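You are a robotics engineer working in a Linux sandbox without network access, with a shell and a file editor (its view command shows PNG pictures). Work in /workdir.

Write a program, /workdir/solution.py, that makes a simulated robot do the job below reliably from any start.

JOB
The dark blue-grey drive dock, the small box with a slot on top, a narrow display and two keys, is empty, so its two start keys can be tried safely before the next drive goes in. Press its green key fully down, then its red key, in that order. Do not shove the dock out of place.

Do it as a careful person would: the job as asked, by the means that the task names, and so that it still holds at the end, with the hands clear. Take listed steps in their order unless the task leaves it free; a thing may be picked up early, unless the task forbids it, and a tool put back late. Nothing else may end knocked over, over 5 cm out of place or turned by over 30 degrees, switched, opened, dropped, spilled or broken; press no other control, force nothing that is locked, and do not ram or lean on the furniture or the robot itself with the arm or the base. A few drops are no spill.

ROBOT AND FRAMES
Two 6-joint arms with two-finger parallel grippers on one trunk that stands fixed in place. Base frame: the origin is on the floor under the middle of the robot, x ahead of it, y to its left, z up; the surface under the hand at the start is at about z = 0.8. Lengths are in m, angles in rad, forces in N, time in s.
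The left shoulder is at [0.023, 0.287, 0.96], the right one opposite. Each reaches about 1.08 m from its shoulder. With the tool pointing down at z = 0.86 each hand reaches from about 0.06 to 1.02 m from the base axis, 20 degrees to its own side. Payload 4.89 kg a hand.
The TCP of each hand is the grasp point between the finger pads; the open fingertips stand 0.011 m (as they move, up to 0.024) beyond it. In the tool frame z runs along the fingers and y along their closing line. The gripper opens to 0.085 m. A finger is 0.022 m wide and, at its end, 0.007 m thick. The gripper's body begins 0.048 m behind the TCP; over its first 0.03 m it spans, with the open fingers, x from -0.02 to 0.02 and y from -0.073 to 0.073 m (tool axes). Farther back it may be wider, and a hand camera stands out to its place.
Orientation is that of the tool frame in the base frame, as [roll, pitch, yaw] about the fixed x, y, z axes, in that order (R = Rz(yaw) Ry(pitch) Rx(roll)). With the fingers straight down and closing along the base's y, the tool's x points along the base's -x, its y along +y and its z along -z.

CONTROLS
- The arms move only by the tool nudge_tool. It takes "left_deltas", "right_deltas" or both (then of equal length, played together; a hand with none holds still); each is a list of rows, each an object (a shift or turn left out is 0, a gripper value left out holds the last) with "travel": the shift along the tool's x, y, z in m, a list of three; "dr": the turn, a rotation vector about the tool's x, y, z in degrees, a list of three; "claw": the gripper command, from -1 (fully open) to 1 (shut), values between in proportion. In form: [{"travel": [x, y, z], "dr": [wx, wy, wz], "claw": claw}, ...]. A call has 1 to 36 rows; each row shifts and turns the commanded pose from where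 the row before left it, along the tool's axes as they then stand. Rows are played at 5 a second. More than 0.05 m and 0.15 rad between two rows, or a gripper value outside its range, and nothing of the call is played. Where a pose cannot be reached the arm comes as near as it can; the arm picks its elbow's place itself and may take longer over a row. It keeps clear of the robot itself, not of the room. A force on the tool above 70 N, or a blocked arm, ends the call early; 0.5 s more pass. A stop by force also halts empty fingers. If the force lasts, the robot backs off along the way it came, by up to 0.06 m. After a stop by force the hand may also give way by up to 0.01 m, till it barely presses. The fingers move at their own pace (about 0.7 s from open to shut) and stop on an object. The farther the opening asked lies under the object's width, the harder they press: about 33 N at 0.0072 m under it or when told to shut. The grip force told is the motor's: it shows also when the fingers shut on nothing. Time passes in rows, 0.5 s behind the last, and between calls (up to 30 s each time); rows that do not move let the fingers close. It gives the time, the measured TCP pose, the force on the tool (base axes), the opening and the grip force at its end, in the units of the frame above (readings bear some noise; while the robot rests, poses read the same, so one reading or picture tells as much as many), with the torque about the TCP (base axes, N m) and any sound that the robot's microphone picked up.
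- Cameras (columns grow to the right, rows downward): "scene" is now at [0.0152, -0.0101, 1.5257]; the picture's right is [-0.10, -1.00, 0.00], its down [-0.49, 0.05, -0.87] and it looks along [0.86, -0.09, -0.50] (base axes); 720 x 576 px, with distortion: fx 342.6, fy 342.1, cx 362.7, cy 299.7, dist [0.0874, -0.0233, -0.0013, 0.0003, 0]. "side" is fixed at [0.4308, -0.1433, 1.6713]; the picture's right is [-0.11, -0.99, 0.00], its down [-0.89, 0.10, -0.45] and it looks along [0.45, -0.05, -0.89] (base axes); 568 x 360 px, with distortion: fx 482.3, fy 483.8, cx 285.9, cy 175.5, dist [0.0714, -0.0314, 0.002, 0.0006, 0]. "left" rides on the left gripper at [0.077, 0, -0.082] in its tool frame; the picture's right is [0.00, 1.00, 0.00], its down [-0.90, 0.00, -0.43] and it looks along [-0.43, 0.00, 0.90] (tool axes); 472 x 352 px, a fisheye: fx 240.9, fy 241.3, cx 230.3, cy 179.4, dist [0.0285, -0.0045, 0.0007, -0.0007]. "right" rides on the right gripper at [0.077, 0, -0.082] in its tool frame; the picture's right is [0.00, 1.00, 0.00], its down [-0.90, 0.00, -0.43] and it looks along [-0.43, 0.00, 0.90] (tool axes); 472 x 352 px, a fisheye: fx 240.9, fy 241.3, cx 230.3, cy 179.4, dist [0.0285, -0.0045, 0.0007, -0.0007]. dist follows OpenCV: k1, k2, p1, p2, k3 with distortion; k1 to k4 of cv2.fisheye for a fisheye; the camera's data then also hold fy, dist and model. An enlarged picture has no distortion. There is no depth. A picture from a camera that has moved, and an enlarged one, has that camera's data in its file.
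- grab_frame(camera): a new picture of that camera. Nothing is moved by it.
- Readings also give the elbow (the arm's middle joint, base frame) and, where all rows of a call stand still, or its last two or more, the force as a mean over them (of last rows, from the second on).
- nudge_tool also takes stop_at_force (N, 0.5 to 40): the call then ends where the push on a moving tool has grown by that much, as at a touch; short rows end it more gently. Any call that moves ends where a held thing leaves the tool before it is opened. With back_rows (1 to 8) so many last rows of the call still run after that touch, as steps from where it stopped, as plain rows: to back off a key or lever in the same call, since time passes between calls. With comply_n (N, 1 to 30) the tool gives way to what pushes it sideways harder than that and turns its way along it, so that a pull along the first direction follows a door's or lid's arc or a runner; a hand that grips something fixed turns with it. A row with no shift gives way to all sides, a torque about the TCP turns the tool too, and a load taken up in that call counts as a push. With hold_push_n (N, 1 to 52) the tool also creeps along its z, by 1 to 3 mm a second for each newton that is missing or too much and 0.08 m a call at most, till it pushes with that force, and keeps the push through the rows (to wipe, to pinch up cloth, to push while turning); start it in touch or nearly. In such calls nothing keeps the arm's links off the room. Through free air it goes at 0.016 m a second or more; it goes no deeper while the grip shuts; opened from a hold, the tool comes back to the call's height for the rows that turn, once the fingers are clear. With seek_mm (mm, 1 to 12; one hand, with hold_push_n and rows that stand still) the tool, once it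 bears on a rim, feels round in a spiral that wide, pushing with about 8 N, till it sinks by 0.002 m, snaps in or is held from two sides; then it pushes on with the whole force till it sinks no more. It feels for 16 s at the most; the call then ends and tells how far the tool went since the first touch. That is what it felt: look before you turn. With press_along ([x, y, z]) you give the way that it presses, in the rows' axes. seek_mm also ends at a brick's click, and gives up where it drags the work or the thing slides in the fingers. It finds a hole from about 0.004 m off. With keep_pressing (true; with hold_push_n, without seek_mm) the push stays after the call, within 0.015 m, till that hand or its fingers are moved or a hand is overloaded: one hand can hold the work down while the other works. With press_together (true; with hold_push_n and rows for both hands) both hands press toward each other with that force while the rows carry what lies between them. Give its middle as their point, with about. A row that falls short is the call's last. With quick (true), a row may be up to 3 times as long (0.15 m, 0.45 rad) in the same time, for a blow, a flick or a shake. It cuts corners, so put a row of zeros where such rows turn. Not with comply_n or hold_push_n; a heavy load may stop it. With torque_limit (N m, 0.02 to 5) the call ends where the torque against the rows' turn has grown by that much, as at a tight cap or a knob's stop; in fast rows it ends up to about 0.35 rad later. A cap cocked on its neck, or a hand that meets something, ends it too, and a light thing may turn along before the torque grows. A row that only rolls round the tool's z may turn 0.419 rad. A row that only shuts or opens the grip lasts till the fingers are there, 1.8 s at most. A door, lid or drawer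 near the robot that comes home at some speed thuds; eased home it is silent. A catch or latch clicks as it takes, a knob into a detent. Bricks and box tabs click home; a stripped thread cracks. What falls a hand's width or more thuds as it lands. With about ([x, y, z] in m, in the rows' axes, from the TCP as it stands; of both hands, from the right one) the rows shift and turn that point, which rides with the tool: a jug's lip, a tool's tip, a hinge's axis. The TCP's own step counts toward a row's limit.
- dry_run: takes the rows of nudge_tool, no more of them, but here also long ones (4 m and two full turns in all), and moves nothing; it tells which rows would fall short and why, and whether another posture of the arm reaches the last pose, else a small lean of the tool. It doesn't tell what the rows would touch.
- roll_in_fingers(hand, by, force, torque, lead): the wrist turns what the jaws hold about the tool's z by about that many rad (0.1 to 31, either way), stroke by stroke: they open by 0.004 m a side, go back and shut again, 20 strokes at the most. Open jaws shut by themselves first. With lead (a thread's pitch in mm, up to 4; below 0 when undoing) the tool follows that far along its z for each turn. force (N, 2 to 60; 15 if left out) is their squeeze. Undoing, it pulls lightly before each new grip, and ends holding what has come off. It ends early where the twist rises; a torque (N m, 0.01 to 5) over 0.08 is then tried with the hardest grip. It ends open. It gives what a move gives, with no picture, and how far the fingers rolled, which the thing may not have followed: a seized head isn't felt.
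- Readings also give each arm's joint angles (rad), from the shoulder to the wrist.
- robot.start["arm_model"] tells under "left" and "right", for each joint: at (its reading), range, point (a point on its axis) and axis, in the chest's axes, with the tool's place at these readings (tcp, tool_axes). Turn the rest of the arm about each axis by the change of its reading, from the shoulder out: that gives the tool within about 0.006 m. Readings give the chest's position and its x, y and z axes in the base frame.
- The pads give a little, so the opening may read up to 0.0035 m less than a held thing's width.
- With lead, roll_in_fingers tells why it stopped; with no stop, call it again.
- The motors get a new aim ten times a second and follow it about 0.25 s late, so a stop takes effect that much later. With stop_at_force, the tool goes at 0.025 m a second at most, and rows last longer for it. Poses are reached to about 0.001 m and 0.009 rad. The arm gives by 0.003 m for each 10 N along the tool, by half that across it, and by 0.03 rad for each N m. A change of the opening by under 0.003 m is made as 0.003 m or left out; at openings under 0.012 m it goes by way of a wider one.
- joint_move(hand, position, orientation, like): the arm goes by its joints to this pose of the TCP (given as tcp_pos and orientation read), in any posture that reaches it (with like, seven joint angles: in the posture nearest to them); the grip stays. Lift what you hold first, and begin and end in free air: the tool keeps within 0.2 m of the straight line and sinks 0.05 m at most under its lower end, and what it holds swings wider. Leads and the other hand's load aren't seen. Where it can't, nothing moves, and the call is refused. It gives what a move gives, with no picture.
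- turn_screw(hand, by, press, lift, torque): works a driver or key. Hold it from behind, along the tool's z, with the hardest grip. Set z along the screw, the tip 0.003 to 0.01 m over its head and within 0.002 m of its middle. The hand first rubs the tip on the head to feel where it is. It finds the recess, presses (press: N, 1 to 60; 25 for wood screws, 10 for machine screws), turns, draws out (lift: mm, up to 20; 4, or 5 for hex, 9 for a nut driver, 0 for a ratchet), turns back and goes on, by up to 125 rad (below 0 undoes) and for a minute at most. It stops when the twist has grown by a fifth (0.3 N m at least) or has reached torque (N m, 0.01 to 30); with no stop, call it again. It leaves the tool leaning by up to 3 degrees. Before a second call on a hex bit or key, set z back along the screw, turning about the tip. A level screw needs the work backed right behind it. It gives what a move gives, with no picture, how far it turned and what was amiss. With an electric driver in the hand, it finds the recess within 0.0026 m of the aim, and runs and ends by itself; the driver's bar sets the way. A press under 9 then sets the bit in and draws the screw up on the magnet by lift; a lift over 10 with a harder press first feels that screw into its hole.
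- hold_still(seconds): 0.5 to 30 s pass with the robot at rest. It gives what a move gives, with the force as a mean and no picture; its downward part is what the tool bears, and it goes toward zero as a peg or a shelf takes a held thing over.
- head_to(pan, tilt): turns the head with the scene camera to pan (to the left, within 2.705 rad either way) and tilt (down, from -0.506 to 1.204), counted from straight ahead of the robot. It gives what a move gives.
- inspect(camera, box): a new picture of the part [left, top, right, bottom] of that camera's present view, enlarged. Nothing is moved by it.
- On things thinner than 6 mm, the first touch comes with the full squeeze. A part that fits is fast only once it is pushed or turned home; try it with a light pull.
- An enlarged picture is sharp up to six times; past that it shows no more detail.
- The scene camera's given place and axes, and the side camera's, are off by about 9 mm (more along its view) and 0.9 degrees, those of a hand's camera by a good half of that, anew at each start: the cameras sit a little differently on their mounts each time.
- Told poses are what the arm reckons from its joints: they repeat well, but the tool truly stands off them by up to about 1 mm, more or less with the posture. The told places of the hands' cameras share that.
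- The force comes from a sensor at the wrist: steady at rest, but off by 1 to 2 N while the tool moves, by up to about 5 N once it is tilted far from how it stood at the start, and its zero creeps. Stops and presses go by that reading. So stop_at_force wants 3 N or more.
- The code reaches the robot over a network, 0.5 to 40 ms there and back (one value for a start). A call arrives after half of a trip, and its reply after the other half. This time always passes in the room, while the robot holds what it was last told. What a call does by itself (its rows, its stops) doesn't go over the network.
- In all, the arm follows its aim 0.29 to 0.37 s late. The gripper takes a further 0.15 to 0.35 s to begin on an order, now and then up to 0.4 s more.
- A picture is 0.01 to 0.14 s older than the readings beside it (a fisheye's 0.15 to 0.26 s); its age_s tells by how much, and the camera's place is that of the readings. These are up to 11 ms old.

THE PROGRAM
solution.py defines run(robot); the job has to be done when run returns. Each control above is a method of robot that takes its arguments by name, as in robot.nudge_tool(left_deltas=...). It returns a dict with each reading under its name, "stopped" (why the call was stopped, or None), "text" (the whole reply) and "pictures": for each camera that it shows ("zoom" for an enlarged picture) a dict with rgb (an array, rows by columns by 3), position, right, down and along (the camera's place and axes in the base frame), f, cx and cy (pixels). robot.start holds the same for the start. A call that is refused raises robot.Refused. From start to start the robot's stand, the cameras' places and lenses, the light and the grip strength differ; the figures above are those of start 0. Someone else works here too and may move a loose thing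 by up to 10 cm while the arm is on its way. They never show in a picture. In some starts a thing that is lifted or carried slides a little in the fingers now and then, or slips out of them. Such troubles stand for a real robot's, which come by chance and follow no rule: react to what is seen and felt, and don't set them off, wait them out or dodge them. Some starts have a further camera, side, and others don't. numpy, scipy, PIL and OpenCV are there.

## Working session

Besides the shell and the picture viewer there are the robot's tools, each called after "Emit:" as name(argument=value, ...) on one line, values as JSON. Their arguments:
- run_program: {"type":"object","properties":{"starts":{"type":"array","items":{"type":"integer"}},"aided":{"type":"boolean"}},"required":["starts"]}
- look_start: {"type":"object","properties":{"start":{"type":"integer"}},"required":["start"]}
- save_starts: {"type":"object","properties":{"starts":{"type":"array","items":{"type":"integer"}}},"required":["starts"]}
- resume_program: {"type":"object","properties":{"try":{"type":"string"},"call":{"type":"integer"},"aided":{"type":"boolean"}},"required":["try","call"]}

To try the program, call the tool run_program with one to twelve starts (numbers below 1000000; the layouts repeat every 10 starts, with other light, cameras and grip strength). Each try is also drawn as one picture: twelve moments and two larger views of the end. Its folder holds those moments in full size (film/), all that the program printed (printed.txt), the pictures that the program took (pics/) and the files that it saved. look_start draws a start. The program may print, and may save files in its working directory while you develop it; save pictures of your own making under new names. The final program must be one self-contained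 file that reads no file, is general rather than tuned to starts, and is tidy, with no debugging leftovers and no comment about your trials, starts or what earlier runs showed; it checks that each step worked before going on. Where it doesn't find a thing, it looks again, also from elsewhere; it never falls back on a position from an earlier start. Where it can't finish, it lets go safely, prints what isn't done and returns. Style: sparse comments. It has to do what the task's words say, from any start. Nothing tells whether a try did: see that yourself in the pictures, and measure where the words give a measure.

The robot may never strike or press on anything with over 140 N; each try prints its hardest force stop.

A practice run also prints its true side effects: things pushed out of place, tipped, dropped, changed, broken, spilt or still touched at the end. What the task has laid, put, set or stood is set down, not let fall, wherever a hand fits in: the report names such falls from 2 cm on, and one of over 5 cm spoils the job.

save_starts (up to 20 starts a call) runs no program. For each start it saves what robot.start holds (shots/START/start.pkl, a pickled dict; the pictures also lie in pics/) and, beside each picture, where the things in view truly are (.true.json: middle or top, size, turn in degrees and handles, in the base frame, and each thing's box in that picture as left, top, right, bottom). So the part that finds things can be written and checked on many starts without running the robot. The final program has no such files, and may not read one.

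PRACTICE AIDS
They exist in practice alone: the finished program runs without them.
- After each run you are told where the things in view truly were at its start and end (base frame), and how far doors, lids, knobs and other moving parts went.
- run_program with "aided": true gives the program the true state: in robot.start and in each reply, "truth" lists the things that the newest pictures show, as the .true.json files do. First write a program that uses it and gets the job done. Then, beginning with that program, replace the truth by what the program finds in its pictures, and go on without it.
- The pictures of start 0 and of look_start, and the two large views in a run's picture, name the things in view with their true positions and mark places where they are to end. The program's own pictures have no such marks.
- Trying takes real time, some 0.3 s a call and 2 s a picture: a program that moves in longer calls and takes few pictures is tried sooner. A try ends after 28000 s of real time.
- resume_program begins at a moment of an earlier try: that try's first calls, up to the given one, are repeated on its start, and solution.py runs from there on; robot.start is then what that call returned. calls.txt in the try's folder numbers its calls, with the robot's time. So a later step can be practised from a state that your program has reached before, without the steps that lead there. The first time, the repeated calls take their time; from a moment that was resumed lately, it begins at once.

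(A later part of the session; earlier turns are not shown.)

```bash
cd /workdir && cat solution.py
```

```text
"""Press the drive dock's green key fully down, then its red key."""
from collections import namedtuple

import cv2
import numpy as np
from scipy.optimize import least_squares
from scipy.spatial.transform import Rotation as Rot

UP = np.array([0.0, 0.0, 1.0])
KEYS = ("green", "red")
ATTEMPTS = 5
MOST_ROWS = 33                        # leaves room in a call for the rows that settle

BENCH = np.array([0.7, 0.0, 0.82])    # middle of the searched area, at a first guess of key height
BENCH_REACH = 0.6
KEY_GAP = (0.042, 0.072)              # m between the two keys
KEY_AREA = (70.0, 480.0)              # mm^2 of a key in a top view

TIP = np.array([0.011, 0.0, 0.024])   # tool frame: lowest edge of the shut, leaning fingers
PRESS_LEAN = 32.0                     # degrees; keeps the wrist out from under a shelf
HOVER = 0.026                         # tip heights over a key's middle
READY = 0.012
PRESS_STEP = 0.002
PRESS_DEPTH = 0.026
PRESS_FORCE = 6.0                     # N, well over a key's spring
GUARD_FORCE = 10.0

HEAD_VIEWS = ((0.0, 0.72), (-0.5, 0.72), (0.5, 0.72), (0.0, 1.1), (-0.7, 1.1), (0.7, 1.1))

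# A hand view is (lean, swing, place of the keys' middle in the tool frame).
FAR_VIEWS = ((35.0, 0.0, (0.0, 0.0, 0.19)),
             (42.0, 12.0, (0.03, -0.07, 0.18)),
             (42.0, -12.0, (0.03, 0.07, 0.18)))
NEAR_VIEWS = ((40.0, 24.0, (0.02, -0.035, 0.11)),
              (40.0, 24.0, (0.03, 0.035, 0.085)),
              (40.0, -24.0, (0.02, 0.035, 0.11)),
              (40.0, -24.0, (0.03, -0.035, 0.085)),
              (45.0, 0.0, (0.03, 0.0, 0.08)),
              (PRESS_LEAN, 0.0, (0.025, 0.0, 0.07)))

Camera = namedtuple("Camera", "position axes")
Sighting = namedtuple("Sighting", "camera keys rays")


class Trouble(Exception):
    """A step did not work."""


def unit(v):
    return v / np.linalg.norm(v, axis=-1, keepdims=True)


def told_camera(picture):
    axes = np.column_stack([picture[name] for name in ("right", "down", "along")])
    return Camera(np.array(picture["position"], float), Rot.from_matrix(axes).as_matrix())


def remounted(camera, mount):
    """The camera, shifted by mount[:3] and turned by mount[3:] in its own axes."""
    return Camera(camera.position + camera.axes @ mount[:3],
                  camera.axes @ Rot.from_rotvec(mount[3:]).as_matrix())


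def project(picture, camera, points):
    """Columns and rows of the points; -1 for those far outside the view."""
    x, y, z = np.moveaxis((points - camera.position) @ camera.axes, -1, 0)
    ahead = z > 0.3 * np.hypot(x, y)
    z = np.where(ahead, z, 1.0)
    x, y = x / z, y / z
    r2 = x * x + y * y
    k = picture.get("dist")
    if picture.get("model") == "fisheye":
        r = np.sqrt(r2) + 1e-9
        angle = np.arctan(r)
        scale = angle / r * np.polyval([k[3], k[2], k[1], k[0], 1.0], angle ** 2)
        x, y = x * scale, y * scale
    elif k is not None:
        ahead &= r2 < 2.0
        scale = np.polyval([k[4], k[1], k[0], 1.0], r2)
        x, y = (x * scale + 2 * k[2] * x * y + k[3] * (r2 + 2 * x * x),
                y * scale + 2 * k[3] * x * y + k[2] * (r2 + 2 * y * y))
    column = picture["cx"] + picture["f"] * x
    row = picture["cy"] + picture.get("fy", picture["f"]) * y
    return np.where(ahead, column, -1.0), np.where(ahead, row, -1.0)


def top_view(picture, camera, centre, reach):
    """The picture laid on the level plane through centre, 1 mm a pixel (columns x, rows y)."""
    steps = np.arange(-reach, reach, 0.001)
    x, y = np.meshgrid(centre[0] + steps, centre[1] + steps)
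    column, row = project(picture, camera, np.dstack([x, y, np.full_like(x, centre[2])]))
    rgb = cv2.GaussianBlur(np.ascontiguousarray(picture["rgb"], np.uint8), (0, 0), 0.6)
    return cv2.remap(rgb, column.astype(np.float32), row.astype(np.float32), cv2.INTER_LINEAR)


def key_blobs(strength, threshold):
    """(middle, area, peak) of each key-sized patch, cut at half its own height."""
    count, labels, stats, _ = cv2.connectedComponentsWithStats((strength > threshold).astype(np.uint8))
    blobs = []
    for i in range(1, count):
        left, top, width, height, area = stats[i]
        if area < 30 or max(width, height) > 34:
            continue
        window = np.s_[max(top - 4, 0):top + height + 4, max(left - 4, 0):left + width + 4]
        patch, own = strength[window], labels[window] == i
        peak = np.percentile(patch[own], 70)
        weight = np.clip((patch / peak - 0.35) / 0.3, 0, 1)
        weight *= cv2.dilate(own.astype(np.uint8), np.ones((5, 5), np.uint8))
        if KEY_AREA[0] < weight.sum() < KEY_AREA[1]:
            rows, columns = np.mgrid[:patch.shape[0], :patch.shape[1]]
            middle = np.array([(weight * columns).sum(), (weight * rows).sum()]) / weight.sum()
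            blobs.append((middle + [window[1].start, window[0].start], weight.sum(), peak))
    return blobs


def strip(view, green, red, along, across):
    """Colours of a rectangle: along in shares of the way from green to red, across in mm."""
    way = red - green
    normal = unit(np.array([-way[1], way[0]]))
    a, b = np.meshgrid(np.linspace(*along, 24), np.linspace(*across, 8))
    points = (green + a[..., None] * way + b[..., None] * normal).astype(np.float32)
    return cv2.remap(view, points[..., 0], points[..., 1], cv2.INTER_LINEAR).reshape(-1, 3).astype(float)


def on_dock(view, green, red):
    """Whether the two patches lie on a plain dark panel beside a pale display."""
    panel = strip(view, green, red, (0.3, 0.7), (-4, 4)).mean(axis=1) + 8
    display = max(np.percentile(strip(view, green, red, (0.15, 0.85), side).mean(axis=1), 75)
                  for side in ((12, 23), (-23, -12))) + 8
    low, middle, high = np.percentile(panel, [10, 50, 90])
    return display > 1.35 * middle and high < 1.7 * low


def find_keys(picture, camera, centre, reach):
    """The middles of the green and the red key on the level plane through centre, or None."""
    view = top_view(picture, camera, centre, reach)
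    # Colour ratios against the surroundings do not depend on the light or the camera's cast.
    tone = cv2.GaussianBlur(np.log(view + np.float32(8)), (0, 0), 0.7)
    tone -= np.log(cv2.medianBlur(view, 35) + np.float32(8))
    r, g, b = np.moveaxis(tone, -1, 0)
    greens = key_blobs(np.minimum(g - r, 1.5 * (g - b)), 0.25)
    reds = key_blobs(np.minimum(r - g, r - b), 0.4)
    best, best_score = None, 0.0
    for green, green_area, green_peak in greens:
        for red, red_area, red_peak in reds:
            likeness = min(green_area, red_area) / max(green_area, red_area)
            score = likeness * green_peak * red_peak
            if (KEY_GAP[0] < np.linalg.norm(red - green) / 1000 < KEY_GAP[1] and likeness > 0.5
                    and score > best_score and on_dock(view, green, red)):
                best, best_score = np.array([green, red]), score
    if best is None:
        return None
    return centre + np.column_stack([best / 1000 - reach, np.zeros(2)])


def triangulate(sightings, keys):
    """Fit the keys and the hand camera's mounting error; also give the worst miss of a ray."""
    def unpack(p):
        return np.column_stack([p[:4].reshape(2, 2), [p[4], p[4]]]), p[5:]

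    def misses(p):
        points, mount = unpack(p)
        cameras = [remounted(s.camera, mount) for s in sightings]
        return np.array([np.cross((points - c.position) @ c.axes, s.rays)
                         for c, s in zip(cameras, sightings)])

    def residuals(p):
        return np.r_[misses(p).ravel() / 0.0004, p[5:8] / 0.005, p[8:] / 0.008]

    fit = least_squares(residuals, np.r_[keys[:, :2].ravel(), keys[0, 2], np.zeros(6)], x_scale=0.001)
    return (*unpack(fit.x), np.linalg.norm(misses(fit.x), axis=-1).max())


def heading(keys):
    """The yaw that points away from the robot, square to the row of keys."""
    dx, dy, _ = keys[0] - keys[1]
    return np.clip((np.degrees(np.arctan2(dy, dx)) % 180) - 90, -20, 20)


def leaning(lean, yaw):
    return Rot.from_euler("yz", [180 - lean, yaw], degrees=True)


class Arm:
    def __init__(self, robot, side):
        self.robot, self.side, self.state = robot, side, robot.start
        self.home = self.position, self.rotation

    def read(self, name):
        return np.array(self.state[f"{self.side}_{name}"], float)

    @property
    def position(self):
        return self.read("tcp_pos")

    @property
    def rotation(self):
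        return Rot.from_euler("xyz", self.read("orientation"))

    @property
    def upward_force(self):
        return self.read("mean force" if f"{self.side}_mean force" in self.state else "contact_force")[2]

    def picture(self):
        return self.robot.grab_frame(camera=self.side)["pictures"][self.side]

    def play(self, rows, **options):
        settle = [{"travel": [0.0, 0.0, 0.0]}] * 3
        self.state = self.robot.nudge_tool(**{f"{self.side}_deltas": rows + settle}, **options)
        if self.state["stopped"]:
            raise Trouble(f"the {self.side} arm was stopped: {self.state['stopped']}")

    def shift(self, way):
        count = int(np.linalg.norm(way) / 0.015) + 1
        self.play([{"travel": self.rotation.inv().apply(way / count).tolist()}] * count)

    def rows_to(self, position, rotation, claw=1):
        way, start = position - self.position, self.rotation
        turn = (start.inv() * rotation).as_rotvec()
        count = int(max(np.linalg.norm(way) / 0.025, np.linalg.norm(turn) / 0.08)) + 1
        turned = [start * Rot.from_rotvec(turn * i / count) for i in range(count)]
        return [{"travel": now.inv().apply(way / count).tolist(),
                 "dr": np.degrees(turn / count).tolist(), "claw": claw} for now in turned[:MOST_ROWS]]

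    def reaches(self, position, rotation):
        reply = self.robot.dry_run(**{f"{self.side}_deltas": self.rows_to(position, rotation)})
        return "every row is in reach" in reply["text"]

    def go(self, position, rotation, claw=1, **options):
        """Move the TCP straight to a pose and check that it got there."""
        for _ in range(3):
            self.play(self.rows_to(position, rotation, claw), **options)
            if (np.linalg.norm(position - self.position) < 0.0025
                    and (self.rotation.inv() * rotation).magnitude() < 0.03):
                return
        raise Trouble(f"the {self.side} hand does not reach {np.round(position, 3)}")

    def make_room(self):
        """Draw back toward the shoulder, through space that the arm already takes up."""
        shoulder = np.array(self.robot.start["arm_model"][self.side]["point"][0], float)
        way = (shoulder - self.home[0]) * [1, 1, 0]
        distance = np.clip(np.linalg.norm(way) - 0.38, 0, 0.12)
        self.go(self.home[0] + unit(way) * distance, self.home[1], claw=-1)


class Dock:
    """The dock's two keys, as one hand sees and presses them."""

    def __init__(self, arm, keys):
        self.arm, self.keys, self.mount = arm, keys, np.zeros(6)

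    def view_pose(self, lean, swing, place):
        rotation = leaning(lean, heading(self.keys) + swing)
        return self.keys.mean(axis=0) - rotation.apply(place), rotation

    def look(self):
        """The keys as the hand camera shows them now, or None."""
        for _ in range(2):
            picture = self.arm.picture()
            camera = remounted(told_camera(picture), self.mount)
            keys = find_keys(picture, camera, self.keys.mean(axis=0), 0.22)
            if keys is not None:
                return Sighting(camera, keys, unit((keys - camera.position) @ camera.axes))
        return None

    def look_from(self, view):
        pose = self.view_pose(*view)
        if not self.arm.reaches(*pose):
            return None
        self.arm.go(*pose)
        return self.look()

    def offset(self, sighting):
        return np.linalg.norm(sighting.keys - self.keys, axis=1).max()

    def survey(self):
        """Locate the keys from several sides, which also calibrates the hand camera."""
        first = next(filter(None, map(self.look_from, FAR_VIEWS)), None)
        if first is None:
            raise Trouble(f"the {self.arm.side} hand gets no view of the keys")
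        self.keys = first.keys
        sightings, swings = [first], set()
        for view in NEAR_VIEWS:
            sighting = self.look_from(view)
            if sighting is None:
                continue
            if self.offset(sighting) > 0.035:
                raise Trouble("the dock is no longer where it was seen")
            sightings.append(sighting)
            swings.add(view[1])
        if len(sightings) < 5 or len(swings) < 2:
            raise Trouble("too few views show the keys")
        keys, mount, miss = triangulate(sightings, self.keys)
        if miss > 0.0015:
            raise Trouble("the views of the keys do not agree")
        self.keys, self.mount = keys, mount

    def check_in_place(self):
        sighting = self.look()
        if sighting is None or self.offset(sighting) > 0.003:
            raise Trouble("the keys are not seen at their measured place")

    def tip_over(self, key, height):
        rotation = leaning(PRESS_LEAN, heading(self.keys))
        point = self.keys[KEYS.index(key)] + height * UP
        self.arm.go(point - rotation.apply(TIP), rotation, stop_at_force=GUARD_FORCE)

    def press(self, key):
        """Push straight down until the key has clicked and stands on its stop, then let go."""
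        arm = self.arm
        if arm.read("grip_width") > 0.004:
            raise Trouble("the fingers are not shut")
        self.tip_over(key, HOVER)
        self.check_in_place()
        depth, clicked, firm = 0.0, False, False
        try:
            self.tip_over(key, READY)
            free = arm.upward_force
            while not firm and depth < PRESS_DEPTH:
                depth += PRESS_STEP
                arm.shift(-PRESS_STEP * UP)
                clicked |= "click" in str(arm.state.get("heard"))
                firm = arm.upward_force - free > PRESS_FORCE
        finally:
            arm.shift((depth + HOVER - READY) * UP)
        if not (clicked and firm):
            raise Trouble(f"the {key} key did not " + ("reach its stop" if clicked else "click"))
        self.check_in_place()

    def leave(self):
        """Back away from the dock, then to where the hand began."""
        clear = self.view_pose(*FAR_VIEWS[0])
        if self.arm.position[2] < clear[0][2] - 0.02 and self.arm.reaches(*clear):
            self.arm.go(*clear)
        self.arm.go(*self.arm.home, claw=-1)


def search_pictures(robot):
    """Enlarged head pictures of the bench, part by part, then those of the other cameras."""
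    height, width = robot.start["pictures"]["scene"]["rgb"].shape[:2]
    middle = [width // 3, height // 3, 2 * width // 3, 2 * height // 3]
    for pan, tilt in HEAD_VIEWS:
        robot.head_to(pan=pan, tilt=tilt)
        yield robot.inspect(camera="scene", box=middle)["pictures"]["zoom"]
    for name in ("side", "left", "right"):
        if name in robot.start["pictures"]:
            yield robot.grab_frame(camera=name)["pictures"][name]


def search(robot, arms):
    """A rough place of the keys; the arms are drawn out of the view if they hide them."""
    for _ in range(2):
        for picture in search_pictures(robot):
            keys = find_keys(picture, told_camera(picture), BENCH, BENCH_REACH)
            if keys is not None:
                return keys
        for arm in arms:
            arm.make_room()
    raise Trouble("no camera finds the dock")


def run(robot):
    arms = [Arm(robot, "left"), Arm(robot, "right")]
    waiting = list(KEYS)
    for attempt in range(ATTEMPTS):
        dock = None
        try:
            keys = search(robot, arms)
            working, idle = arms if keys[:, 1].mean() > 0 else arms[::-1]
            if attempt in (2, 3):    # try the other hand, with its own camera and reach
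                working, idle = idle, working
            idle.make_room()
            dock = Dock(working, keys)
            dock.survey()
            while waiting:
                dock.press(waiting[0])
                print(f"The {waiting.pop(0)} key clicked and went down to its stop.")
        except (Trouble, robot.Refused) as trouble:
            print(f"Attempt {attempt + 1}: {trouble}.")
        try:
            if dock:
                dock.leave()
        except (Trouble, robot.Refused) as trouble:
            print(f"The hand is not back at its start: {trouble}.")
            break
        if not waiting:
            break
    if waiting:
        print("Not done: pressing the " + " and then the ".join(waiting) + " key.")
    else:
        print("Done: green, then red, with the dock in its place.")
```

View /workdir/runs/007_start20481/film.png

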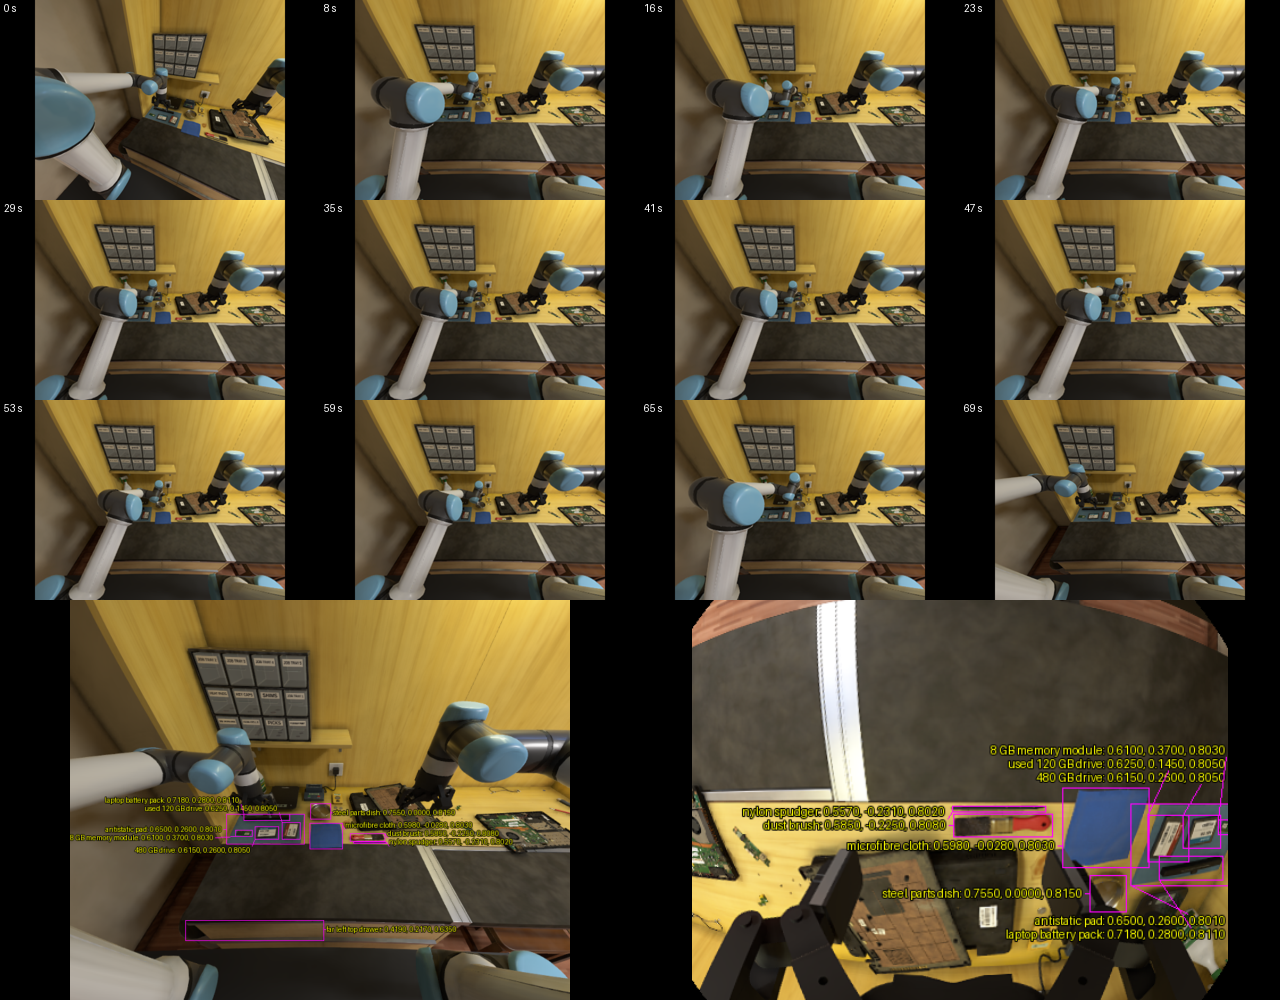

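```bash
cd /workdir && for d in runs/007_start*/; do cmp $d/solution.py solution.py && echo "$d same"; done
```

```text
runs/007_start1030/ same
runs/007_start128/ same
runs/007_start20481/ same
runs/007_start26002/ same
runs/007_start315/ same
runs/007_start433339/ same
runs/007_start5556/ same
runs/007_start64007/ same
runs/007_start7772/ same
runs/007_start871/ same
runs/007_start90214/ same
runs/007_start999983/ same
```

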